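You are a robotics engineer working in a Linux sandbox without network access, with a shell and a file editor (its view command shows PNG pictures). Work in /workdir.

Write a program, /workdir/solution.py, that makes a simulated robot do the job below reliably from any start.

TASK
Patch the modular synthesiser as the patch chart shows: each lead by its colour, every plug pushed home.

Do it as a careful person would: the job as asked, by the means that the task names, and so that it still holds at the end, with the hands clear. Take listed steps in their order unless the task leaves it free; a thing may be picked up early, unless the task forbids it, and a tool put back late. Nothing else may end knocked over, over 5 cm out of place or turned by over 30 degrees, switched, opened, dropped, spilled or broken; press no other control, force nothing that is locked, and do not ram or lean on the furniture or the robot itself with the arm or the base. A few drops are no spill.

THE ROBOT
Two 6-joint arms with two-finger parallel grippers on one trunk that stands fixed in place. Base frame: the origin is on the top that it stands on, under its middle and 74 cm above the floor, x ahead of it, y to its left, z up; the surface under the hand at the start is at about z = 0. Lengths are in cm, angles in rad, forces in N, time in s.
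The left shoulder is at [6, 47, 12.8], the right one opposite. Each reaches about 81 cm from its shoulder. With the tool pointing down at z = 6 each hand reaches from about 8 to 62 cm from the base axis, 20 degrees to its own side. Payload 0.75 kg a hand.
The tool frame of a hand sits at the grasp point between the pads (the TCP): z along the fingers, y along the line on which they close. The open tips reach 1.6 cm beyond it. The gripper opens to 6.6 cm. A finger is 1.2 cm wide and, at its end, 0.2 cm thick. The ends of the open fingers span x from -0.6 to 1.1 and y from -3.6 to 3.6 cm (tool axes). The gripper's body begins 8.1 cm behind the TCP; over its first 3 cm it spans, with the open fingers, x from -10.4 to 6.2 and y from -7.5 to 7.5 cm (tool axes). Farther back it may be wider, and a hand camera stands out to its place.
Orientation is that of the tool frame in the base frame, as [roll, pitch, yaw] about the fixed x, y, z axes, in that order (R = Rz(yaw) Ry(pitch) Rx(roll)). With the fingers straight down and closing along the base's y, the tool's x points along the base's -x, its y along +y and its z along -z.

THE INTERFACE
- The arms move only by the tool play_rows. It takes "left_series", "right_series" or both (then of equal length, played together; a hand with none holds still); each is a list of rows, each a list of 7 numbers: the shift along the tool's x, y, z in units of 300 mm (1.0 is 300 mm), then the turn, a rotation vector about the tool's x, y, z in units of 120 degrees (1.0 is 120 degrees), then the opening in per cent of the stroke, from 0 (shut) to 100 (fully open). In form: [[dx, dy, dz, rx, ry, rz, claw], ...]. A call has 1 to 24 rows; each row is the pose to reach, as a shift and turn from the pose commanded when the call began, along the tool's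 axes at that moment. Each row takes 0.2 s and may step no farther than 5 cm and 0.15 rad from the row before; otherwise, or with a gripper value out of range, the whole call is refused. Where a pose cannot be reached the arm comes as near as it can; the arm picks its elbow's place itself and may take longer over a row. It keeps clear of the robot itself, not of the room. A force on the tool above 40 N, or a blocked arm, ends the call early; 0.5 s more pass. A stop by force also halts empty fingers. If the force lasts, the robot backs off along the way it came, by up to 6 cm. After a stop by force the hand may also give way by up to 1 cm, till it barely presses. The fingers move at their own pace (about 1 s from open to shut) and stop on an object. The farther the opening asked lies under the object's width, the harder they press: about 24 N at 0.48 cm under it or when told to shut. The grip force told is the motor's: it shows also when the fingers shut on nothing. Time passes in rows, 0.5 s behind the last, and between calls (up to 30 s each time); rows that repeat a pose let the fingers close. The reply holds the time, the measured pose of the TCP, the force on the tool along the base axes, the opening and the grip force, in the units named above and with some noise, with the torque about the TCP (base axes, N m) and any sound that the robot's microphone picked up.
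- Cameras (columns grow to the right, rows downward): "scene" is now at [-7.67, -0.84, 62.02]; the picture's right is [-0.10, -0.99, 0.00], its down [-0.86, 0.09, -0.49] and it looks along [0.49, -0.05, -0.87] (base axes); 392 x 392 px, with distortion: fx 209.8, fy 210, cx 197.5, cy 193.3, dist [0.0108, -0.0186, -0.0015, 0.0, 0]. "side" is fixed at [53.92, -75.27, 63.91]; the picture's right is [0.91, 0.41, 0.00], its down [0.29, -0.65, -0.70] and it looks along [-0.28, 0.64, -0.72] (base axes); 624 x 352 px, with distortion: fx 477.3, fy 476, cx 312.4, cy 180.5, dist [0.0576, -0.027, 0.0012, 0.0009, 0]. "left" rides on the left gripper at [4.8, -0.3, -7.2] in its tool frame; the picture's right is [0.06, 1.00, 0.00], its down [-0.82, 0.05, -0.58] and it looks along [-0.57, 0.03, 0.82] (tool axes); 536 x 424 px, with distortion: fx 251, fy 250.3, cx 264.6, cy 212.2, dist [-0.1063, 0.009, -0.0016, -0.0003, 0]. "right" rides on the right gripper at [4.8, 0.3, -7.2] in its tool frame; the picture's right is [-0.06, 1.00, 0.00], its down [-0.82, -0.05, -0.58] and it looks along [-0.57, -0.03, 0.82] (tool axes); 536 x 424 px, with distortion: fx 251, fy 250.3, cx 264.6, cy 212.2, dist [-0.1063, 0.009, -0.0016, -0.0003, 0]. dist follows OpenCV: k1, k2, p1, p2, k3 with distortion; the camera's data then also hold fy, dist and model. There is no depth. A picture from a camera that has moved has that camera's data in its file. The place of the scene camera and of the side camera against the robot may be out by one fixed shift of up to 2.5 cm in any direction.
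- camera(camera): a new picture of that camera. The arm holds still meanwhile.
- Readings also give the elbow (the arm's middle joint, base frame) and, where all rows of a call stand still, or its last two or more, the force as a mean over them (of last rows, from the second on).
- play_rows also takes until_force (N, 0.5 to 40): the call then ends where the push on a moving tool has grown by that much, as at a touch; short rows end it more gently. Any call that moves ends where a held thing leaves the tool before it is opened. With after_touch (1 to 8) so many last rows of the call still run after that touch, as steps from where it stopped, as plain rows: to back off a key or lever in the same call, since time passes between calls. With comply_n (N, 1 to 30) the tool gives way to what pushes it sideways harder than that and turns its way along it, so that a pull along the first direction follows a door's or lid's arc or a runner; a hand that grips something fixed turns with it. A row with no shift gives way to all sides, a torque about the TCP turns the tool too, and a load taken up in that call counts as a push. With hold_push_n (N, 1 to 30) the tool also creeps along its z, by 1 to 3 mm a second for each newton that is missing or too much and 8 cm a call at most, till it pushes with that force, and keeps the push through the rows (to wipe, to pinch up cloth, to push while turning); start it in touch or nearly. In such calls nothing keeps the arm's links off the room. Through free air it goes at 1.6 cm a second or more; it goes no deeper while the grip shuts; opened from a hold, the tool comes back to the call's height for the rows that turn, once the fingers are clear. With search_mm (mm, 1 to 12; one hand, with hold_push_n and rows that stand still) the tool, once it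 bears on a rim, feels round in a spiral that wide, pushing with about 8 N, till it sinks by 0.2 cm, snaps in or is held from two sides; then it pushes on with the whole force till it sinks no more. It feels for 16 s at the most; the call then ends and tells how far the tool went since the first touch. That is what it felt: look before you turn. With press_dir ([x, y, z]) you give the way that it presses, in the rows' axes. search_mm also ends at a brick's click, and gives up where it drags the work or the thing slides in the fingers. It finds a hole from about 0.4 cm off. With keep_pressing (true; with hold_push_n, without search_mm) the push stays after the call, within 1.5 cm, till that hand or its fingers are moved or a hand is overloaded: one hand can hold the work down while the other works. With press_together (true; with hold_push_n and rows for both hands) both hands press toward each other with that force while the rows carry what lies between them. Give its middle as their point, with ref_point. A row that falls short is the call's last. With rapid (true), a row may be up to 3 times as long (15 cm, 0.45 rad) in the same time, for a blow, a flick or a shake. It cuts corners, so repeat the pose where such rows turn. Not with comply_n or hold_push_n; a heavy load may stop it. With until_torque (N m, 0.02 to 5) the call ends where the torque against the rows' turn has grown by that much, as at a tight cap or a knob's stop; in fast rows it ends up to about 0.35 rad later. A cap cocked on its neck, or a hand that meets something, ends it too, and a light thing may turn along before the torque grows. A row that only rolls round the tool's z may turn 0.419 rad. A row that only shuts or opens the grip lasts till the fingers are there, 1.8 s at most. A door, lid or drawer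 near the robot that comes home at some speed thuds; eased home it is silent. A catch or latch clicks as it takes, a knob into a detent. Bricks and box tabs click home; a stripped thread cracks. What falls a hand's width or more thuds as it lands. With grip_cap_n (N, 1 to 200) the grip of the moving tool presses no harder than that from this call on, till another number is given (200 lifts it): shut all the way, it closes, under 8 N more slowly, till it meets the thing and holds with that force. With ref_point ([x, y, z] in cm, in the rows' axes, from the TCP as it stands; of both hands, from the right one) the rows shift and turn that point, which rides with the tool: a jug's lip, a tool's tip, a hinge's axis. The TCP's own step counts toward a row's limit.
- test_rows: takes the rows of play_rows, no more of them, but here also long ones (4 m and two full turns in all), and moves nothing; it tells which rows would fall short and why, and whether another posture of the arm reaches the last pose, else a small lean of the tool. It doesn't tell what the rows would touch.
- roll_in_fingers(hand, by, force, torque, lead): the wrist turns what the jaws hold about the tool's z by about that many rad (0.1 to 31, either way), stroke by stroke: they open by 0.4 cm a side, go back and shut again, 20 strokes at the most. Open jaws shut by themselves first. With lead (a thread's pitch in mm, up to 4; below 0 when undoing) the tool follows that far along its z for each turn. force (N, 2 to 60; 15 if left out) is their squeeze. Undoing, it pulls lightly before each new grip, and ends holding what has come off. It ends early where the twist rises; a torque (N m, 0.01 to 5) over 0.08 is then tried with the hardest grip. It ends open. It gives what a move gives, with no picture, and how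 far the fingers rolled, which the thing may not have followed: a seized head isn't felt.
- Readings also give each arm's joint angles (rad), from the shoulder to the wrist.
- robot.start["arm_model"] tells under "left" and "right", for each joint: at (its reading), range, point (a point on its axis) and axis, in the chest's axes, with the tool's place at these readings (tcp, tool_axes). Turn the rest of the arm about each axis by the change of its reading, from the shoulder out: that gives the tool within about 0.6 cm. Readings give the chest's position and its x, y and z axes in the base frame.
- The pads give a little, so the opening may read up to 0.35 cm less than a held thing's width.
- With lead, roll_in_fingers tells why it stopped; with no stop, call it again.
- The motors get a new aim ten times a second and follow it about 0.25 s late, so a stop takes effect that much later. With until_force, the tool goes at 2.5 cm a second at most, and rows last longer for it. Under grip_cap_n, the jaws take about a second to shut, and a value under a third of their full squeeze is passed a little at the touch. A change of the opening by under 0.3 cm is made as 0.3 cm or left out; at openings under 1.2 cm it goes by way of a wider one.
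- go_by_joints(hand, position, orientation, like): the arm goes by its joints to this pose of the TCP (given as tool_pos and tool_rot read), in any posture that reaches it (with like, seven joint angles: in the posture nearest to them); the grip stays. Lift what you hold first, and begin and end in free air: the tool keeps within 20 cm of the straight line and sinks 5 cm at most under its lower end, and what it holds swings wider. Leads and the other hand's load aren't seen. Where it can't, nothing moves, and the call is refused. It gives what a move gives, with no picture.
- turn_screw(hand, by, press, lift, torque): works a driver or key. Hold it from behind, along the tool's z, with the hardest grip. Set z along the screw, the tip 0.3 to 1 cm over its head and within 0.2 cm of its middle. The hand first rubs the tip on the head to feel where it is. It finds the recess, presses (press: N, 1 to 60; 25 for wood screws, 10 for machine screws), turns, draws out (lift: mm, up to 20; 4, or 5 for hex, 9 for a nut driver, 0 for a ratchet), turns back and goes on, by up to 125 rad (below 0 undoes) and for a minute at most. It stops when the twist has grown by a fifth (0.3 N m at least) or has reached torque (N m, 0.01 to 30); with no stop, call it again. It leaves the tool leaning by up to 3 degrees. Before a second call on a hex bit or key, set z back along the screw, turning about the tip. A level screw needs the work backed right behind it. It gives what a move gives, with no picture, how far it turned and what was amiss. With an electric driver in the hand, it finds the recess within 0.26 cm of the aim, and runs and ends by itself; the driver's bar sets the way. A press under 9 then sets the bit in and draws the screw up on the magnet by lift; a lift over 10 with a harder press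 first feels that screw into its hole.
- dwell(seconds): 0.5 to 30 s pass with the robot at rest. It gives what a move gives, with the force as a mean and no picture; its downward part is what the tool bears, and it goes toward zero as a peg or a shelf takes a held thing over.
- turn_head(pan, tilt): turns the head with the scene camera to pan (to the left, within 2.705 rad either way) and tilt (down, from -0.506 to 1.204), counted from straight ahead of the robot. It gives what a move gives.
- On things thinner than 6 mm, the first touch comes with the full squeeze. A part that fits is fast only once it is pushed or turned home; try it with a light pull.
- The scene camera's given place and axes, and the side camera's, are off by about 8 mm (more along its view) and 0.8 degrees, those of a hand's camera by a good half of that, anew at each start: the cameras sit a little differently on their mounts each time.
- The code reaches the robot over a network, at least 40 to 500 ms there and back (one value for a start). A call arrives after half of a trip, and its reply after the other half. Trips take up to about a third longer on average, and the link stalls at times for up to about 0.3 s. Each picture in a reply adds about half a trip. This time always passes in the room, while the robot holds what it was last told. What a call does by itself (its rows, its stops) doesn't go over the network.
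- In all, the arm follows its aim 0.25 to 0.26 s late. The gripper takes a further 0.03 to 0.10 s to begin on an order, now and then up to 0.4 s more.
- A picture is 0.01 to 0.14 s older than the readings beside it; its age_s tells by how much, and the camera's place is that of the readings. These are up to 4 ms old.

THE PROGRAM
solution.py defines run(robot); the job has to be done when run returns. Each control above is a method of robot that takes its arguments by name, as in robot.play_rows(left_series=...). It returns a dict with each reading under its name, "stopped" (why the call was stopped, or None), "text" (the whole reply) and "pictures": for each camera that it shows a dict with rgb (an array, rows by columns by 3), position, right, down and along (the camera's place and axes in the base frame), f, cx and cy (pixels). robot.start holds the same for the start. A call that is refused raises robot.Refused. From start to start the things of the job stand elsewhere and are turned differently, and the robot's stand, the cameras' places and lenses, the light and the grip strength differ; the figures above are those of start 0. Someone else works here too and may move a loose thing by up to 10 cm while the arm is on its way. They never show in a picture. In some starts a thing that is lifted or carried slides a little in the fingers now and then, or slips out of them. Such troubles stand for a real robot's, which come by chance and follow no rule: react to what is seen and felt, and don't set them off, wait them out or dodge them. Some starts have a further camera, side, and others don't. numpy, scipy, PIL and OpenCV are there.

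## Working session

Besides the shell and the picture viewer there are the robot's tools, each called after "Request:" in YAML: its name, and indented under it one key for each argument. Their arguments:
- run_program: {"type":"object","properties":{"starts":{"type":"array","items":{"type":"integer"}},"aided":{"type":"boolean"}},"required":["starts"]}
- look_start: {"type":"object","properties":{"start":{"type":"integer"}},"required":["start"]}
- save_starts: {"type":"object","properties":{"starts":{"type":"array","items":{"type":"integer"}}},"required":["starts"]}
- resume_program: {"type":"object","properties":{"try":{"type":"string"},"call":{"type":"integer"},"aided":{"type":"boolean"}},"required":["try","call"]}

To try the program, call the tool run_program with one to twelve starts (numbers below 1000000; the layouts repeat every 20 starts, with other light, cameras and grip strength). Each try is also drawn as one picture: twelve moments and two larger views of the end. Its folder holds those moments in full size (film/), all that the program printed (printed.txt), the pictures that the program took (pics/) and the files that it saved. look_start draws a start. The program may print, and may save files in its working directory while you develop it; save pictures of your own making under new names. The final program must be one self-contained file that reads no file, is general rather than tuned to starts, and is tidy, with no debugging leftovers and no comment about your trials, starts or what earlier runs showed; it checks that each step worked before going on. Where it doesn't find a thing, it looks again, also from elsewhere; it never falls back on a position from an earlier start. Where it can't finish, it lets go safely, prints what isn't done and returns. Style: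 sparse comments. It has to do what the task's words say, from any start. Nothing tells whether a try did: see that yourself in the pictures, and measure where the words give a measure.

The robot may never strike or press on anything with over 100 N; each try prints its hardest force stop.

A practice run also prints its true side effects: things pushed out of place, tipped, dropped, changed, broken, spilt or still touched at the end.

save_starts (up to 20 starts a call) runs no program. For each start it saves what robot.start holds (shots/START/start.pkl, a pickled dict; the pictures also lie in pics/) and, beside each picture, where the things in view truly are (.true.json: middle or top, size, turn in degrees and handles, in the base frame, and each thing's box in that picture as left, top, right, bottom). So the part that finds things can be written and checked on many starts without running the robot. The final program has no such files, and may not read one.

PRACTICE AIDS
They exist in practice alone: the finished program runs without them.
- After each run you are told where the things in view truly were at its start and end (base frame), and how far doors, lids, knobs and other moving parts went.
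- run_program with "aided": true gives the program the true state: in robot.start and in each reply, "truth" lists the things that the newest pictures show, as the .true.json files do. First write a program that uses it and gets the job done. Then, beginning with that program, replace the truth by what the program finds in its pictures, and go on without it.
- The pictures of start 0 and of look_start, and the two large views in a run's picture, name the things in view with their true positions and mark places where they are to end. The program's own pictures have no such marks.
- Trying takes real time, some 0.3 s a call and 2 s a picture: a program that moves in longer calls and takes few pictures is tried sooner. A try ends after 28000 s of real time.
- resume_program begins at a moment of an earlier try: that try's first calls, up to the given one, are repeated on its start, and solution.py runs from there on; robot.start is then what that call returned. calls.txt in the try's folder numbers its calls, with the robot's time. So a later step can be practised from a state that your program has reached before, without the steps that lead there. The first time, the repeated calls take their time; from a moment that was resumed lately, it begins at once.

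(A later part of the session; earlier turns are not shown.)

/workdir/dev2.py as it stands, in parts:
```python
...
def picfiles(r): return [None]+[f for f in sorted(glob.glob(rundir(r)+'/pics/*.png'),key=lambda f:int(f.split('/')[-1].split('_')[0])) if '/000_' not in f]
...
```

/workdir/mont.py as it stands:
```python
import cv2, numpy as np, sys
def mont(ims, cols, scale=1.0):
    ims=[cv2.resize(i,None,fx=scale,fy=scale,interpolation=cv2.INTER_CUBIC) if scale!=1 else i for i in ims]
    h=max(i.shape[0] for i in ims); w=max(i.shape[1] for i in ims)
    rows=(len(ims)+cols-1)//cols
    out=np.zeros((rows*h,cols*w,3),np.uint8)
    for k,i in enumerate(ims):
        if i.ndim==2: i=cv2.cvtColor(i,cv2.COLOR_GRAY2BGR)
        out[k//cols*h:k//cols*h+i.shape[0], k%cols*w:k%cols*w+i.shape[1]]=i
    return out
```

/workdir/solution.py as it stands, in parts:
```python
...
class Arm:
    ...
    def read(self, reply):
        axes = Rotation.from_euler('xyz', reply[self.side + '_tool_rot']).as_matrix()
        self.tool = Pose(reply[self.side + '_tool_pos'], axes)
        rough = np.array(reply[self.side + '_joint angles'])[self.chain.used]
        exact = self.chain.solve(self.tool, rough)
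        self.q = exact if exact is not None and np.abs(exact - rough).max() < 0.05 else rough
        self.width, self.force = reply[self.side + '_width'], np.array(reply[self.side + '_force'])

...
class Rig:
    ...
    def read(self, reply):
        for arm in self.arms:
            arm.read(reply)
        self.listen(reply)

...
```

View /workdir/v/a.png

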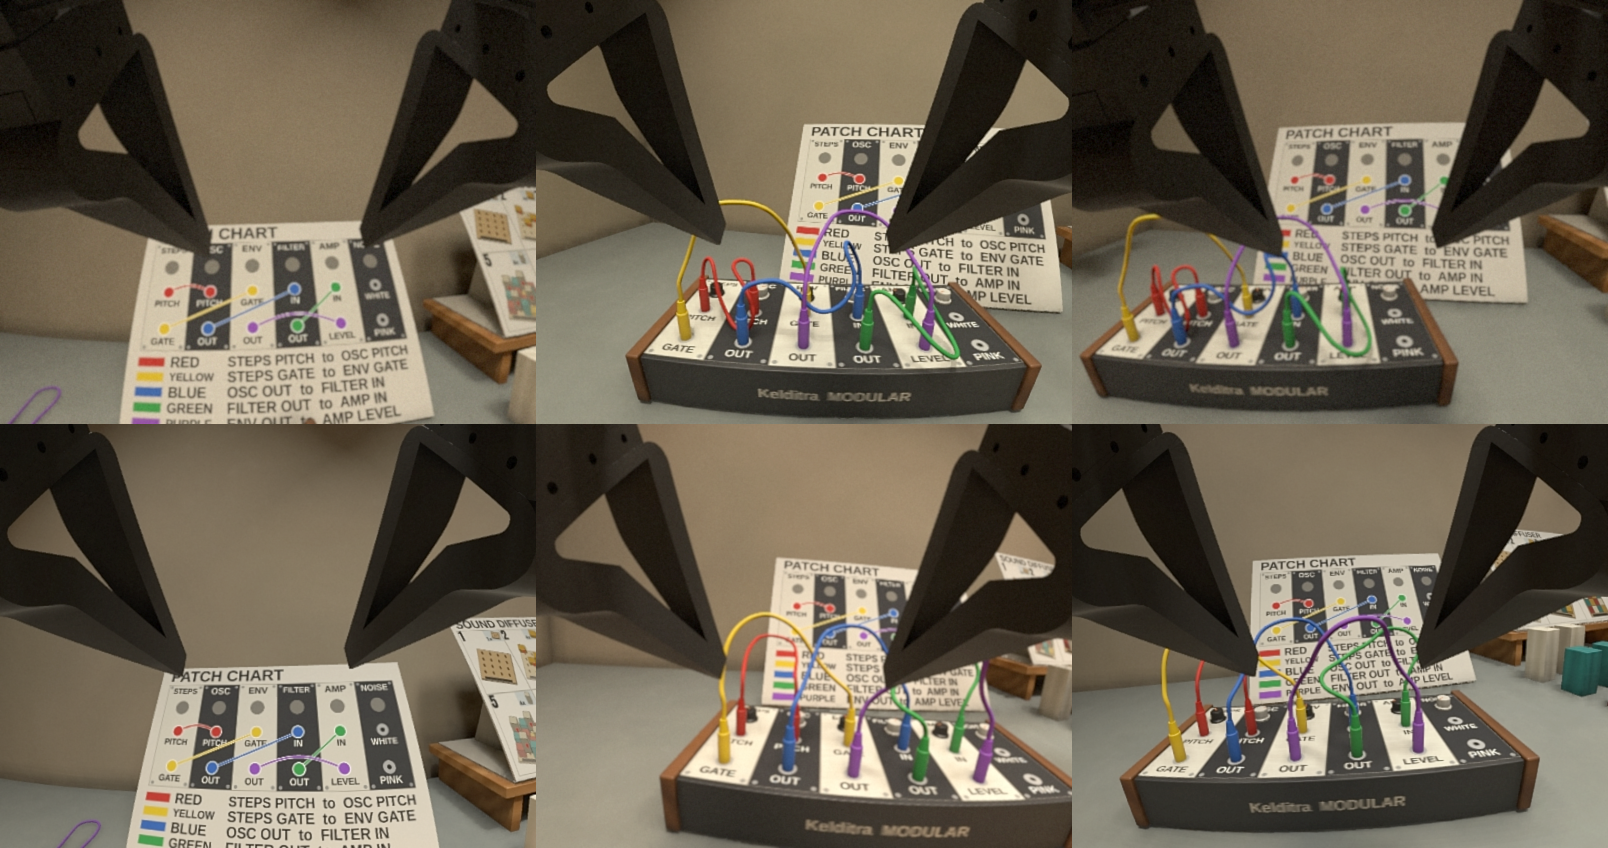

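View /workdir/runs/038_start335/film.png

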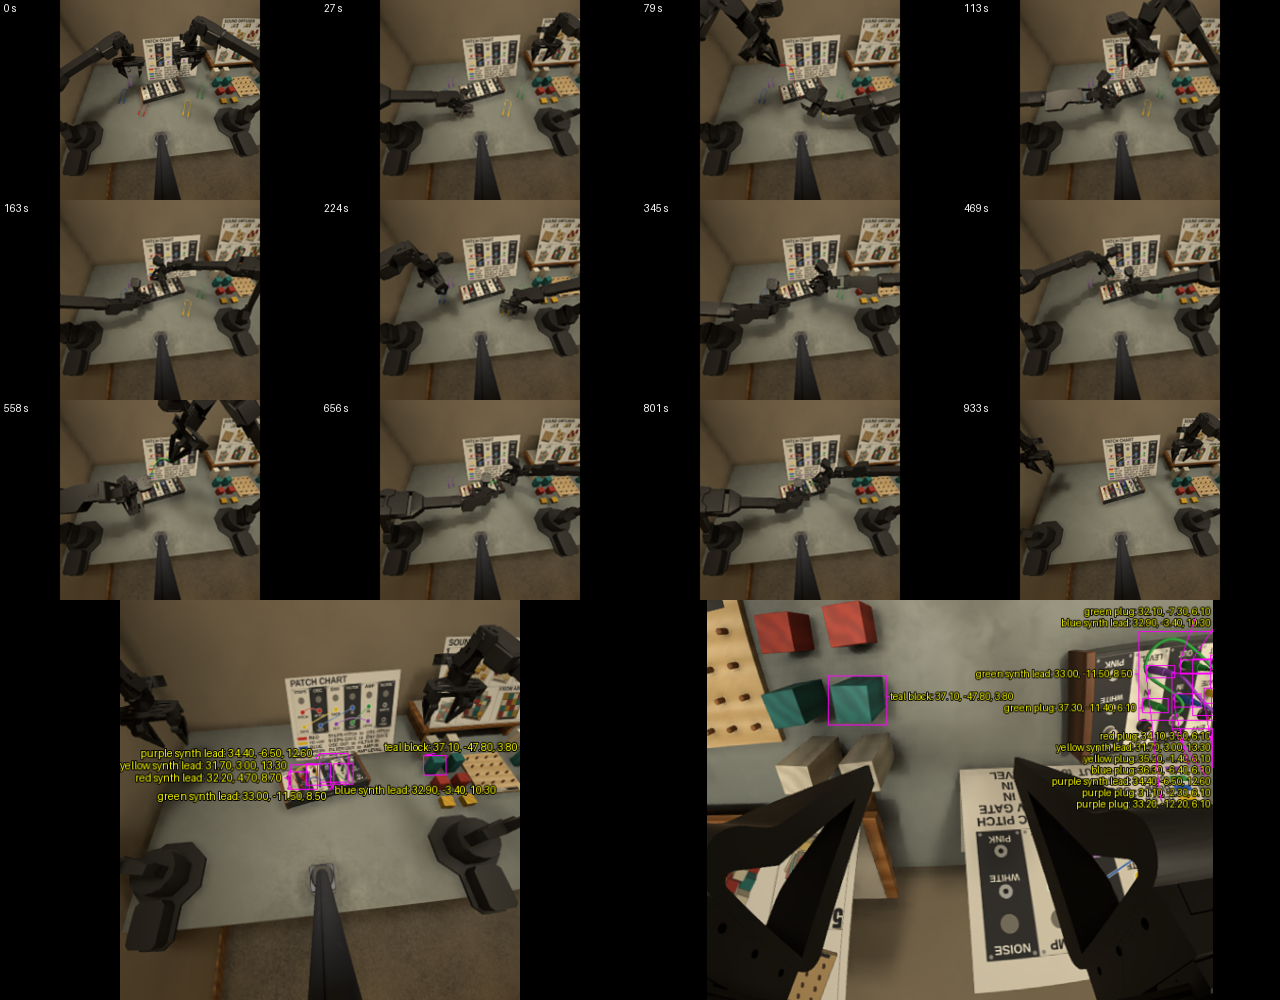

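Request:
run_program:
  starts: [340,342,343,345,346,347,354,356,359,361,353,355]

```text
start 340: the program ran to its end; ended at 961 s after 539 calls; force stops 0; side effects: none; picture: runs/039_start340/film.png
truly, at the start (base frame, cm): red synth lead middle [29.1, 23.5, 0.2]; red plug middle [21.3, 22.4, 0.5], turned 112.0 degrees; red plug middle [22.6, 19.0, 0.5], turned 112.0 degrees; yellow synth lead middle [21.3, -23.7, 0.2]; yellow plug middle [13.4, -23.0, 0.5], turned 98.0 degrees; yellow plug middle [13.9, -26.6, 0.5], turned 98.0 degrees; blue synth lead middle [48.4, 27.8, 0.2]; blue plug middle [41.3, 31.3, 0.5], turned 77.0 degrees; blue plug middle [40.5, 27.8, 0.5], turned 76.0 degrees; green synth lead middle [47.9, -41.6, 0.2]; green plug middle [42.3, -36.0, 0.5], turned 58.0 degrees; green plug middle [40.4, -39.0, 0.5], turned 58.0 degrees; purple synth lead middle [49.4, 23.9, 0.4]; purple plug middle [41.4, 23.4, 0.5], turned 105.0 degrees; purple plug middle [42.5, 20.4, 0.5], turned 104.0 degrees; modular synthesiser middle [30.2, -3.7, 3.1], turned -77.0 degrees
truly, at the end (base frame, cm): red synth lead middle [31.0, 7.2, 12.3]; red plug middle [27.3, 8.7, 6.1], turned 109.0 degrees; red plug middle [28.5, 3.7, 6.1], turned 102.0 degrees; yellow synth lead middle [25.9, 0.9, 8.0]; yellow plug middle [29.7, -1.2, 6.1], turned 161.0 degrees; yellow plug middle [23.3, 7.6, 6.1], turned 1.0 degrees; blue synth lead middle [26.6, -2.0, 9.0]; blue plug middle [30.9, -6.2, 6.1], turned -164.0 degrees; blue plug middle [24.4, 2.7, 6.1], turned 32.0 degrees; green synth lead middle [29.7, -10.2, 13.3]; green plug middle [32.1, -11.1, 6.1], turned 167.0 degrees; green plug middle [26.8, -7.1, 6.1], turned -2.0 degrees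; purple synth lead middle [27.7, -6.7, 13.3]; purple plug middle [25.6, -2.2, 6.1], turned 121.0 degrees; purple plug middle [28.0, -12.1, 6.1], turned 106.0 degrees; teal block middle [37.1, -47.8, 3.8], turned -93.0 degrees
All leads are patched.

start 342: the program ran to its end; ended at 811 s after 590 calls; force stops 0; side effects: none; picture: runs/039_start342/film.png
truly, at the start (base frame, cm): red synth lead middle [21.6, 19.2, 0.2]; red plug middle [13.8, 18.0, 0.5], turned 113.0 degrees; red plug middle [15.1, 14.7, 0.5], turned 112.0 degrees; yellow synth lead middle [16.0, -14.4, 0.2]; yellow plug middle [8.7, -17.4, 0.5], turned 126.0 degrees; yellow plug middle [10.8, -20.4, 0.5], turned 126.0 degrees; blue synth lead middle [50.0, 28.0, 0.2]; blue plug middle [42.4, 30.0, 0.5], turned 89.0 degrees; blue plug middle [42.3, 26.4, 0.5], turned 89.0 degrees; green synth lead middle [45.5, -28.7, 0.2]; green plug middle [38.3, -25.8, 0.5], turned 112.0 degrees; green plug middle [39.7, -29.2, 0.5], turned 112.0 degrees; purple synth lead middle [52.3, 22.5, 0.2]; purple plug middle [44.5, 23.0, 0.5], turned 99.0 degrees; purple plug middle [45.0, 19.5, 0.5], turned 99.0 degrees; modular synthesiser middle [33.7, -1.2, 3.1], turned -94.0 degrees
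truly, at the end (base frame, cm): red synth lead middle [33.9, 9.3, 13.7]; red plug middle [34.3, 6.4, 6.1], turned 172.0 degrees; red plug middle [34.7, 11.5, 6.1], turned 15.0 degrees; yellow synth lead middle [32.3, 6.4, 13.3]; yellow plug middle [34.0, 1.3, 6.1], turned 157.0 degrees; yellow plug middle [30.5, 11.8, 6.1], turned -3.0 degrees; blue synth lead middle [32.4, 1.6, 13.3]; blue plug middle [30.1, 6.7, 6.1], turned 110.0 degrees; blue plug middle [33.7, -3.7, 6.1], turned 83.0 degrees; green synth lead middle [32.7, -4.5, 13.0]; green plug middle [33.3, -8.8, 6.1], turned -153.0 degrees; green plug middle [29.5, -3.4, 6.1], turned -85.0 degrees; purple synth lead middle [31.4, -3.2, 12.9]; purple plug middle [29.8, 1.6, 6.1], turned 108.0 degrees; purple plug middle [29.1, -8.5, 6.1], turned 97.0 degrees; teal block middle [37.1, -47.8, 3.8], turned -93.0 degrees
All leads are patched.

start 343: the program ran to its end; ended at 772 s after 567 calls; force stops 0; side effects: none; picture: runs/039_start343/film.png
truly, at the start (base frame, cm): red synth lead middle [25.3, 21.8, 0.2]; red plug middle [17.6, 23.7, 0.5], turned 89.0 degrees; red plug middle [17.6, 20.1, 0.5], turned 89.0 degrees; yellow synth lead middle [20.4, -15.6, 0.2]; yellow plug middle [12.5, -15.8, 0.5], turned 104.0 degrees; yellow plug middle [13.4, -19.3, 0.5], turned 104.0 degrees; blue synth lead middle [49.5, 27.3, 0.2]; blue plug middle [41.6, 27.9, 0.5], turned 99.0 degrees; blue plug middle [42.2, 24.3, 0.5], turned 99.0 degrees; green synth lead middle [34.3, -34.1, 0.2]; green plug middle [26.4, -34.1, 0.5], turned 103.0 degrees; green plug middle [27.2, -37.6, 0.5], turned 103.0 degrees; purple synth lead middle [54.6, 18.7, 0.2]; purple plug middle [46.8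, 19.7, 0.5], turned 96.0 degrees; purple plug middle [47.2, 16.1, 0.5], turned 96.0 degrees; modular synthesiser middle [31.7, -1.9, 3.1], turned -80.0 degrees
truly, at the end (base frame, cm): red synth lead middle [28.4, 8.6, 13.3]; red plug middle [30.4, 5.6, 6.1], turned -172.0 degrees; red plug middle [29.6, 10.6, 6.1], turned 44.0 degrees; yellow synth lead middle [28.6, 5.2, 13.4]; yellow plug middle [25.4, 9.9, 6.1], turned 102.0 degrees; yellow plug middle [31.3, 0.6, 6.1], turned 128.0 degrees; blue synth lead middle [30.1, 0.3, 13.2]; blue plug middle [26.3, 4.9, 6.1], turned 102.0 degrees; blue plug middle [32.2, -4.4, 6.1], turned 94.0 degrees; green synth lead middle [31.0, -7.4, 13.6]; green plug middle [33.1, -9.4, 6.1], turned 169.0 degrees; green plug middle [28.1, -5.1, 6.1], turned 11.0 degrees; purple synth lead middle [29.2, -4.7, 13.3]; purple plug middle [27.2, -0.1, 6.1], turned 102.0 degrees; purple plug middle [29.0, -10.1, 6.1], turned 110.0 degrees; teal block middle [37.1, -47.8, 3.8], turned -93.0 degrees
All leads are patched.

start 345: the program ran to its end; ended at 959 s after 546 calls; force stops 0; side effects: none; picture: runs/039_start345/film.png
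truly, at the start (base frame, cm): red synth lead middle [21.6, 13.9, 0.2]; red plug middle [13.8, 12.2, 0.5], turned 116.0 degrees; red plug middle [15.4, 9.0, 0.5], turned 116.0 degrees; yellow synth lead middle [24.5, -20.8, 0.2]; yellow plug middle [16.9, -19.0, 0.5], turned 89.0 degrees; yellow plug middle [16.8, -22.6, 0.5], turned 89.0 degrees; blue synth lead middle [44.3, 25.5, 0.2]; blue plug middle [38.2, 30.7, 0.5], turned 63.0 degrees; blue plug middle [36.6, 27.5, 0.5], turned 63.0 degrees; green synth lead middle [31.0, -27.5, 0.2]; green plug middle [23.4, -29.6, 0.5], turned 118.0 degrees; green plug middle [25.1, -32.8, 0.5], turned 118.0 degrees; purple synth lead middle [58.7, 20.7, 0.2]; purple plug middle [50.9, 21.7, 0.5], turned 96.0 degrees; purple plug middle [51.2, 18.1, 0.5], turned 96.0 degrees; modular synthesiser middle [36.1, -2.7, 3.1], turned -86.0 degrees
truly, at the end (base frame, cm): red synth lead middle [36.1, 7.5, 13.7]; red plug middle [35.6, 4.9, 6.1], turned 175.0 degrees; red plug middle [35.3, 10.0, 6.1], turned 51.0 degrees; yellow synth lead middle [34.0, 4.9, 13.3]; yellow plug middle [31.1, 9.7, 6.1], turned 81.0 degrees; yellow plug middle [36.0, -0.2, 6.1], turned 86.0 degrees; blue synth lead middle [33.5, -0.9, 13.1]; blue plug middle [36.4, -5.2, 6.1], turned 171.0 degrees; blue plug middle [31.5, 4.6, 6.1], turned 60.0 degrees; green synth lead middle [34.7, -7.7, 13.6]; green plug middle [36.8, -10.3, 6.1], turned 168.0 degrees; green plug middle [32.2, -5.5, 6.1], turned 6.0 degrees; purple synth lead middle [33.2, -5.3, 13.3]; purple plug middle [31.8, -0.5, 6.1], turned 107.0 degrees; purple plug middle [32.6, -10.6, 6.1], turned 97.0 degrees; teal block middle [37.1, -47.8, 3.8], turned -93.0 degrees
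All leads are patched.

start 346: the program ran to its end; ended at 797 s after 574 calls; force stops 1, the hardest at 40 N; side effects: none; picture: runs/039_start346/film.png
truly, at the start (base frame, cm): red synth lead middle [21.9, 16.8, 0.2]; red plug middle [15.2, 21.0, 0.5], turned 71.0 degrees; red plug middle [14.0, 17.6, 0.5], turned 71.0 degrees; yellow synth lead middle [31.3, -28.0, 0.2]; yellow plug middle [23.8, -25.5, 0.5], turned 85.0 degrees; yellow plug middle [23.5, -29.1, 0.5], turned 85.0 degrees; blue synth lead middle [46.9, 27.8, 0.2]; blue plug middle [39.6, 30.9, 0.5], turned 80.0 degrees; blue plug middle [39.0, 27.3, 0.5], turned 80.0 degrees; green synth lead middle [45.1, -32.4, 0.2]; green plug middle [37.2, -33.0, 0.5], turned 107.0 degrees; green plug middle [38.3, -36.4, 0.5], turned 107.0 degrees; purple synth lead middle [59.8, 15.9, 0.2]; purple plug middle [52.2, 13.6, 0.5], turned 119.0 degrees; purple plug middle [54.0, 10.5, 0.5], turned 119.0 degrees; modular synthesiser middle [31.8, -3.2, 3.1], turned -111.0 degrees
truly, at the end (base frame, cm): red synth lead middle [34.2, 7.2, 13.4]; red plug middle [34.6, 3.8, 6.1], turned 179.0 degrees; red plug middle [36.5, 8.6, 6.1], turned 16.0 degrees; yellow synth lead middle [32.6, 4.5, 13.3]; yellow plug middle [32.6, 10.1, 6.1], turned 87.0 degrees; yellow plug middle [32.8, -0.9, 6.1], turned 52.0 degrees; blue synth lead middle [28.9, -0.1, 9.1]; blue plug middle [31.0, -5.6, 6.1], turned 166.0 degrees; blue plug middle [30.7, 5.4, 6.1], turned 17.0 degrees; green synth lead middle [27.4, -7.4, 11.0]; green plug middle [29.1, -10.4, 6.1], turned 128.0 degrees; green plug middle [27.0, -4.1, 6.1], turned -21.0 degrees; purple synth lead middle [29.0, -5.0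, 12.8]; purple plug middle [28.9, 0.6, 6.1], turned 79.0 degrees; purple plug middle [25.2, -8.9, 6.1], turned 90.0 degrees; teal block middle [37.1, -47.8, 3.8], turned -93.0 degrees
Setback: the plug is not home.
All leads are patched.

start 347: the program ran to its end; ended at 842 s after 540 calls; force stops 0; side effects: none; picture: runs/039_start347/film.png
truly, at the start (base frame, cm): red synth lead middle [23.1, 18.6, 0.2]; red plug middle [15.7, 21.7, 0.5], turned 81.0 degrees; red plug middle [15.2, 18.1, 0.5], turned 81.0 degrees; yellow synth lead middle [18.8, -17.2, 0.2]; yellow plug middle [13.2, -11.4, 0.5], turned 71.0 degrees; yellow plug middle [12.0, -14.8, 0.5], turned 71.0 degrees; blue synth lead middle [33.5, 32.7, 0.2]; blue plug middle [25.6, 33.8, 0.5], turned 95.0 degrees; blue plug middle [26.0, 30.2, 0.5], turned 95.0 degrees; green synth lead middle [38.8, -30.1, 0.2]; green plug middle [31.1, -31.6, 0.5], turned 114.0 degrees; green plug middle [32.6, -34.9, 0.5], turned 114.0 degrees; purple synth lead middle [50.7, 17.6, 0.2]; purple plug middle [44.2, 22.2, 0.5], turned 68.0 degrees; purple plug middle [42.8, 18.8, 0.5], turned 68.0 degrees; modular synthesiser middle [31.7, -2.6, 3.1], turned -105.0 degrees
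truly, at the end (base frame, cm): red synth lead middle [37.2, 7.1, 12.7]; red plug middle [35.1, 9.7, 6.1], turned 107.0 degrees; red plug middle [33.8, 4.7, 6.1], turned 62.0 degrees; yellow synth lead middle [34.1, 4.7, 12.3]; yellow plug middle [31.0, 10.7, 6.1], turned 53.0 degrees; yellow plug middle [32.5, -0.2, 6.1], turned 79.0 degrees; blue synth lead middle [29.6, 0.0, 13.1]; blue plug middle [31.2, -5.1, 6.1], turned 167.0 degrees; blue plug middle [29.7, 5.8, 6.1], turned 48.0 degrees; green synth lead middle [28.1, -7.4, 13.3]; green plug middle [29.9, -10.0, 6.1], turned 114.0 degrees; green plug middle [27.1, -4.0, 6.1], turned -3.0 degrees; purple synth lead middle [27.8, -4.0, 13.4]; purple plug middle [28.4, 0.9, 6.1], turned 103.0 degrees; purple plug middle [25.8, -8.9, 6.1], turned 80.0 degrees; teal block middle [37.1, -47.8, 3.8], turned -93.0 degrees
All leads are patched.

start 354: the program ran to its end; ended at 853 s after 610 calls; force stops 0; side effects: none; picture: runs/039_start354/film.png
truly, at the start (base frame, cm): red synth lead middle [35.7, 21.8, 0.2]; red plug middle [28.8, 25.7, 0.5], turned 74.0 degrees; red plug middle [27.8, 22.3, 0.5], turned 74.0 degrees; yellow synth lead middle [27.5, -21.2, 0.2]; yellow plug middle [19.6, -20.6, 0.5], turned 99.0 degrees; yellow plug middle [20.2, -24.2, 0.5], turned 99.0 degrees; blue synth lead middle [44.1, 36.5, 0.2]; blue plug middle [36.7, 33.7, 0.5], turned 123.0 degrees; blue plug middle [38.7, 30.7, 0.5], turned 123.0 degrees; green synth lead middle [30.6, -32.3, 0.2]; green plug middle [23.3, -29.3, 0.5], turned 81.0 degrees; green plug middle [22.7, -32.8, 0.5], turned 81.0 degrees; purple synth lead middle [54.7, 21.4, 0.2]; purple plug middle [48.6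, 26.3, 0.5], turned 64.0 degrees; purple plug middle [47.0, 23.1, 0.5], turned 64.0 degrees; modular synthesiser middle [37.7, 1.1, 3.1], turned -90.0 degrees
truly, at the end (base frame, cm): red synth lead middle [40.9, 11.8, 12.3]; red plug middle [37.8, 13.8, 6.1], turned 111.0 degrees; red plug middle [37.8, 8.7, 6.1], turned 99.0 degrees; yellow synth lead middle [36.3, 8.8, 13.3]; yellow plug middle [33.6, 13.8, 6.1], turned 95.0 degrees; yellow plug middle [37.8, 3.6, 6.1], turned 80.0 degrees; blue synth lead middle [36.5, 3.8, 13.3]; blue plug middle [33.6, 8.7, 6.1], turned 99.0 degrees; blue plug middle [37.8, -1.4, 6.1], turned 102.0 degrees; green synth lead middle [35.1, -5.8, 10.3]; green plug middle [37.8, -6.5, 6.1], turned 119.0 degrees; green plug middle [33.6, -1.4, 6.1], turned -10.0 degrees; purple synth lead middle [35.4, -1.4, 13.0]; purple plug middle [33.6, 3.6, 6.1], turned 115.0 degrees; purple plug middle [33.6, -6.5, 6.1], turned 95.0 degrees; teal block middle [37.1, -42.8, 3.8], turned -93.0 degrees
All leads are patched.

start 356: the program ran to its end; ended at 804 s after 579 calls; force stops 0; side effects: none; picture: runs/039_start356/film.png
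truly, at the start (base frame, cm): red synth lead middle [28.6, 19.1, 0.2]; red plug middle [21.9, 23.3, 0.5], turned 71.0 degrees; red plug middle [20.7, 19.9, 0.5], turned 71.0 degrees; yellow synth lead middle [23.6, -17.9, 0.2]; yellow plug middle [15.8, -15.7, 0.5], turned 103.0 degrees; yellow plug middle [16.6, -19.2, 0.5], turned 103.0 degrees; blue synth lead middle [47.6, 26.0, 0.2]; blue plug middle [40.4, 28.9, 0.5], turned 77.0 degrees; blue plug middle [39.6, 25.4, 0.5], turned 77.0 degrees; green synth lead middle [32.0, -32.1, 0.2]; green plug middle [24.6, -29.5, 0.5], turned 84.0 degrees; green plug middle [24.2, -33.1, 0.5], turned 84.0 degrees; purple synth lead middle [54.3, 21.0, 0.2]; purple plug middle [46.8, 23.4, 0.5], turned 85.0 degrees; purple plug middle [46.5, 19.8, 0.5], turned 85.0 degrees; modular synthesiser middle [34.7, -2.4, 3.1], turned -114.0 degrees
truly, at the end (base frame, cm): red synth lead middle [37.1, 8.4, 12.9]; red plug middle [37.9, 4.6, 6.1], turned 166.0 degrees; red plug middle [39.9, 9.3, 6.1], turned 35.0 degrees; yellow synth lead middle [34.5, 6.0, 12.9]; yellow plug middle [35.8, -0.1, 6.1], turned 141.0 degrees; yellow plug middle [36.0, 10.9, 6.1], turned -57.0 degrees; blue synth lead middle [33.3, 0.5, 13.2]; blue plug middle [33.8, -4.7, 6.1], turned -169.0 degrees; blue plug middle [34.0, 6.3, 6.1], turned 14.0 degrees; green synth lead middle [31.2, -6.5, 13.6]; green plug middle [31.8, -9.4, 6.1], turned 128.0 degrees; green plug middle [30.0, -3.0, 6.1], turned -19.0 degrees; purple synth lead middle [31.1, -3.2, 13.3]; purple plug middle [32.0, 1.6, 6.1], turned 88.0 degrees; purple plug middle [27.9, -7.7, 6.1], turned 74.0 degrees; teal block middle [37.1, -47.8, 3.8], turned -93.0 degrees
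All leads are patched.

start 359: the program ran to its end; ended at 932 s after 587 calls; force stops 0; side effects: none; picture: runs/039_start359/film.png
truly, at the start (base frame, cm): red synth lead middle [15.8, 16.5, 0.2]; red plug middle [8.4, 13.6, 0.5], turned 124.0 degrees; red plug middle [10.4, 10.7, 0.5], turned 124.0 degrees; yellow synth lead middle [41.7, -24.5, 0.2]; yellow plug middle [33.8, -25.0, 0.5], turned 107.0 degrees; yellow plug middle [34.9, -28.5, 0.5], turned 109.0 degrees; blue synth lead middle [38.5, 23.1, 0.2]; blue plug middle [33.2, 29.0, 0.5], turned 55.0 degrees; blue plug middle [31.2, 26.0, 0.5], turned 55.0 degrees; green synth lead middle [50.4, -25.1, 2.2]; green plug middle [43.2, -23.2, 0.5], turned 99.0 degrees; green plug middle [43.5, -28.8, 0.5], turned 111.0 degrees; purple synth lead middle [52.7, 16.8, 0.2]; purple plug middle [47.3, 22.6, 0.5], turned 56.0 degrees; purple plug middle [45.3, 19.7, 0.5], turned 56.0 degrees; modular synthesiser middle [36.0, -2.7, 3.1], turned -87.0 degrees
truly, at the end (base frame, cm): red synth lead middle [39.0, 7.8, 11.7]; red plug middle [35.4, 10.0, 6.1], turned 81.0 degrees; red plug middle [35.7, 4.9, 6.1], turned 120.0 degrees; yellow synth lead middle [34.6, 5.0, 13.2]; yellow plug middle [31.2, 9.7, 6.1], turned 80.0 degrees; yellow plug middle [35.9, -0.2, 6.1], turned 105.0 degrees; blue synth lead middle [33.6, -1.0, 10.4]; blue plug middle [36.2, -5.3, 6.1], turned 177.0 degrees; blue plug middle [31.5, 4.7, 6.1], turned 42.0 degrees; green synth lead middle [35.4, -7.4, 13.3]; green plug middle [36.5, -10.3, 6.1], turned 178.0 degrees; green plug middle [32.0, -5.5, 6.1], turned -11.0 degrees; purple synth lead middle [34.0, -5.2, 12.9]; purple plug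 middle [31.7, -0.4, 6.1], turned 83.0 degrees; purple plug middle [32.3, -10.6, 6.1], turned 123.0 degrees; teal block middle [37.1, -47.8, 3.8], turned -93.0 degrees
Setback: the plug is not home.
All leads are patched.

start 361: the program ran to its end; ended at 850 s after 597 calls; force stops 0; side effects: none; picture: runs/039_start361/film.png
truly, at the start (base frame, cm): red synth lead middle [40.8, 23.0, 0.2]; red plug middle [33.0, 21.4, 0.5], turned 115.0 degrees; red plug middle [34.6, 18.1, 0.5], turned 115.0 degrees; yellow synth lead middle [19.8, -18.8, 0.2]; yellow plug middle [12.2, -20.9, 0.5], turned 119.0 degrees; yellow plug middle [14.0, -24.1, 0.5], turned 119.0 degrees; blue synth lead middle [32.4, 20.8, 0.6]; blue plug middle [24.9, 22.9, 0.5], turned 86.0 degrees; blue plug middle [24.6, 19.3, 0.5], turned 86.0 degrees; green synth lead middle [47.2, -33.1, 0.2]; green plug middle [42.7, -29.2, 0.5], turned 73.0 degrees; green plug middle [41.6, -32.7, 0.5], turned 73.0 degrees; purple synth lead middle [57.2, 17.1, 0.2]; purple plug middle [49.4, 18.1, 0.5], turned 96.0 degrees; purple plug middle [49.7, 14.6, 0.5], turned 95.0 degrees; modular synthesiser middle [32.6, -3.9, 3.1], turned -102.0 degrees
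truly, at the end (base frame, cm): red synth lead middle [38.0, 6.0, 12.4]; red plug middle [35.4, 8.5, 6.1], turned 89.0 degrees; red plug middle [34.3, 3.5, 6.1], turned 95.0 degrees; yellow synth lead middle [34.0, 5.1, 12.6]; yellow plug middle [33.3, -1.4, 6.1], turned -153.0 degrees; yellow plug middle [31.3, 9.4, 6.1], turned 34.0 degrees; blue synth lead middle [33.0, -0.5, 12.8]; blue plug middle [30.2, 4.4, 6.1], turned 91.0 degrees; blue plug middle [32.2, -6.4, 6.1], turned 134.0 degrees; green synth lead middle [31.2, -8.5, 12.1]; green plug middle [28.1, -5.5, 6.1], turned 126.0 degrees; green plug middle [31.1, -11.4, 6.1], turned 78.0 degrees; purple synth lead middle [30.7, -5.9, 12.4]; purple plug middle [29.2, -0.5, 6.1], turned 75.0 degrees; purple plug middle [27.0, -10.5, 6.1], turned 98.0 degrees; teal block middle [37.1, -47.8, 3.8], turned -93.0 degrees
Setback: the hanging plug was missed.
All leads are patched.

start 353: the program ran to its end; ended at 990 s after 627 calls; force stops 0; side effects: none; picture: runs/039_start353/film.png
truly, at the start (base frame, cm): red synth lead middle [33.2, 24.3, 0.2]; red plug middle [25.3, 24.8, 0.5], turned 100.0 degrees; red plug middle [25.9, 21.2, 0.5], turned 100.0 degrees; yellow synth lead middle [27.0, -16.8, 0.2]; yellow plug middle [19.6, -14.2, 0.5], turned 84.0 degrees; yellow plug middle [19.2, -17.8, 0.5], turned 84.0 degrees; blue synth lead middle [36.2, 29.4, 0.2]; blue plug middle [28.6, 31.5, 0.5], turned 88.0 degrees; blue plug middle [28.5, 27.9, 0.5], turned 88.0 degrees; green synth lead middle [38.5, -33.3, 0.2]; green plug middle [30.9, -31.4, 0.5], turned 89.0 degrees; green plug middle [30.8, -35.0, 0.5], turned 89.0 degrees; purple synth lead middle [50.6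, 17.9, 0.2]; purple plug middle [43.3, 21.0, 0.5], turned 80.0 degrees; purple plug middle [42.7, 17.5, 0.5], turned 80.0 degrees; modular synthesiser middle [36.6, -3.4, 3.1], turned -98.0 degrees
truly, at the end (base frame, cm): red synth lead middle [37.5, 6.9, 13.7]; red plug middle [37.6, 4.3, 6.1], turned 166.0 degrees; red plug middle [38.5, 9.4, 6.1], turned 24.0 degrees; yellow synth lead middle [35.6, 4.3, 8.0]; yellow plug middle [36.6, -0.7, 6.1], turned 127.0 degrees; yellow plug middle [34.3, 10.1, 6.1], turned 30.0 degrees; blue synth lead middle [33.8, -0.6, 13.1]; blue plug middle [35.7, -5.6, 6.1], turned 166.0 degrees; blue plug middle [33.4, 5.1, 6.1], turned 33.0 degrees; green synth lead middle [32.1, -9.7, 11.4]; green plug middle [34.8, -10.6, 6.1], turned 111.0 degrees; green plug middle [31.6, -4.9, 6.1], turned -8.0 degrees; purple synth lead middle [32.1, -4.8, 13.4]; purple plug middle [32.5, 0.1, 6.1], turned 118.0 degrees; purple plug middle [30.6, -9.9, 6.1], turned 58.0 degrees; teal block middle [37.1, -47.8, 3.8], turned -93.0 degrees
All leads are patched.

start 355: the program ran to its end; ended at 737 s after 529 calls; force stops 0; side effects: none; picture: runs/039_start355/film.png
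truly, at the start (base frame, cm): red synth lead middle [25.0, 9.7, 0.2]; red plug middle [18.4, 14.1, 0.5], turned 70.0 degrees; red plug middle [17.2, 10.7, 0.5], turned 70.0 degrees; yellow synth lead middle [21.4, -21.4, 0.2]; yellow plug middle [15.1, -16.6, 0.5], turned 65.0 degrees; yellow plug middle [13.6, -19.8, 0.5], turned 65.0 degrees; blue synth lead middle [36.9, 26.2, 0.2]; blue plug middle [29.4, 28.7, 0.5], turned 85.0 degrees; blue plug middle [29.1, 25.1, 0.5], turned 85.0 degrees; green synth lead middle [34.3, -36.0, 0.2]; green plug middle [28.3, -30.9, 0.5], turned 62.0 degrees; green plug middle [26.6, -34.0, 0.5], turned 62.0 degrees; purple synth lead middle [51.6, 22.1, 0.2]; purple plug middle [43.7, 22.5, 0.5], turned 100.0 degrees; purple plug middle [44.3, 18.9, 0.5], turned 100.0 degrees; modular synthesiser middle [35.7, -3.9, 3.1], turned -78.0 degrees
truly, at the end (base frame, cm): red synth lead middle [31.9, 4.7, 9.5]; red plug middle [34.2, 3.5, 6.1], turned 146.0 degrees; red plug middle [33.1, 8.5, 6.1], turned 33.0 degrees; yellow synth lead middle [29.7, 2.4, 8.8]; yellow plug middle [29.0, 7.6, 6.1], turned 86.0 degrees; yellow plug middle [35.2, -1.4, 6.1], turned 89.0 degrees; blue synth lead middle [33.0, -3.4, 10.2]; blue plug middle [36.3, -6.4, 6.1], turned 179.0 degrees; blue plug middle [30.0, 2.6, 6.1], turned 52.0 degrees; green synth lead middle [33.9, -10.4, 13.1]; green plug middle [37.4, -11.4, 6.1], turned 144.0 degrees; green plug middle [32.2, -7.3, 6.1], turned 10.0 degrees; purple synth lead middle [31.6, -7.4, 13.2]; purple plug middle [33.3, -12.2, 6.1], turned -163.0 degrees; purple plug middle [31.1, -2.3, 6.1], turned 63.0 degrees; teal block middle [37.1, -47.8, 3.8], turned -93.0 degrees
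All leads are patched.
```

```bash
cd /workdir && python3 - <<'EOF'
import re
src=open('t47.py').read()
D="""D={340:((30.2,-3.7,-77),[27.3,8.7,28.5,3.7, 29.7,-1.2,23.3,7.6, 30.9,-6.2,24.4,2.7, 32.1,-11.1,26.8,-7.1, 25.6,-2.2,28.0,-12.1]),
342:((33.7,-1.2,-94),[34.3,6.4,34.7,11.5, 34.0,1.3,30.5,11.8, 30.1,6.7,33.7,-3.7, 33.3,-8.8,29.5,-3.4, 29.8,1.6,29.1,-8.5]),
343:((31.7,-1.9,-80),[30.4,5.6,29.6,10.6, 25.4,9.9,31.3,0.6, 26.3,4.9,32.2,-4.4, 33.1,-9.4,28.1,-5.1, 27.2,-0.1,29.0,-10.1]),
345:((36.1,-2.7,-86),[35.6,4.9,35.3,10.0, 31.1,9.7,36.0,-0.2, 36.4,-5.2,31.5,4.6, 36.8,-10.3,32.2,-5.5, 31.8,-0.5,32.6,-10.6]),
346:((31.8,-3.2,-111),[34.6,3.8,36.5,8.6, 32.6,10.1,32.8,-0.9, 31.0,-5.6,30.7,5.4, 29.1,-10.4,27.0,-4.1, 28.9,0.6,25.2,-8.9]),
347:((31.7,-2.6,-105),[35.1,9.7,33.8,4.7, 31.0,10.7,32.5,-0.2, 31.2,-5.1,29.7,5.8, 29.9,-10.0,27.1,-4.0, 28.4,0.9,25.8,-8.9]),
354:((37.7,1.1,-90),[37.8,13.8,37.8,8.7, 33.6,13.8,37.8,3.6, 33.6,8.7,37.8,-1.4, 37.8,-6.5,33.6,-1.4, 33.6,3.6,33.6,-6.5]),
356:((34.7,-2.4,-114),[37.9,4.6,39.9,9.3, 35.8,-0.1,36.0,10.9, 33.8,-4.7,34.0,6.3, 31.8,-9.4,30.0,-3.0, 32.0,1.6,27.9,-7.7]),
359:((36.0,-2.7,-87),[35.4,10.0,35.7,4.9, 31.2,9.7,35.9,-0.2, 36.2,-5.3,31.5,4.7, 36.5,-10.3,32.0,-5.5, 31.7,-0.4,32.3,-10.6]),
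361:((32.6,-3.9,-102),[35.4,8.5,34.3,3.5, 33.3,-1.4,31.3,9.4, 30.2,4.4,32.2,-6.4, 28.1,-5.5,31.1,-11.4, 29.2,-0.5,27.0,-10.5]),
353:((36.6,-3.4,-98),[37.6,4.3,38.5,9.4, 36.6,-0.7,34.3,10.1, 35.7,-5.6,33.4,5.1, 34.8,-10.6,31.6,-4.9, 32.5,0.1,30.6,-9.9]),
355:((35.7,-3.9,-78),[34.2,3.5,33.1,8.5, 29.0,7.6,35.2,-1.4, 36.3,-6.4,30.0,2.6, 37.4,-11.4,32.2,-7.3, 33.3,-12.2,31.1,-2.3])}
"""
exec(src[:src.index('D={')]+D+src[src.index('chart=['):])
EOF
cmp solution.py runs/039_start346/solution.py && cmp solution.py runs/038_start321/solution.py && echo "same file in both batches"; cp solution.py old/final_c.py; grep -nE "note\(|trace_|checkpoint|#dev|open\(|truth|pickle" solution.py; grep -vE " s (play_rows|camera|dwell)$" runs/039_start346/calls.txt | head
python3 - <<'EOF'
exec(open('/workdir/dev2.py').read())
ims=[]
for r in ('039_start346','039_start359','039_start361'):
    F=picfiles(r); i=cv2.rotate(cv2.imread(F[-1]),cv2.ROTATE_180); ims.append((255*(i/255.)**.8).astype('u1'))
cv2.imwrite('v/a.png',mont(ims,3))
EOF
```

```text
340 worst distance from the charted jack at the start pose 0.16
342 worst distance from the charted jack at the start pose 0.09
343 worst distance from the charted jack at the start pose 0.08
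345 worst distance from the charted jack at the start pose 0.07
346 worst distance from the charted jack at the start pose 0.08
347 worst distance from the charted jack at the start pose 0.08
354 worst distance from the charted jack at the start pose 0.04
356 worst distance from the charted jack at the start pose 0.15
359 worst distance from the charted jack at the start pose 0.08
361 worst distance from the charted jack at the start pose 0.1
353 worst distance from the charted jack at the start pose 1.0
355 worst distance from the charted jack at the start pose 0.15
same file in both batches
```

View /workdir/v/a.png

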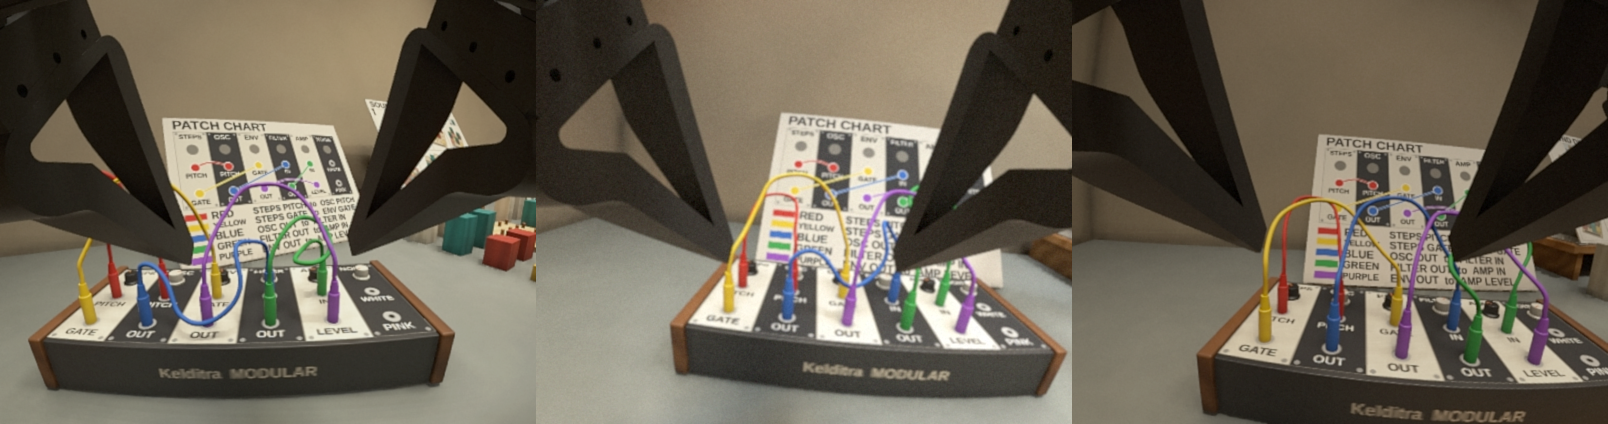

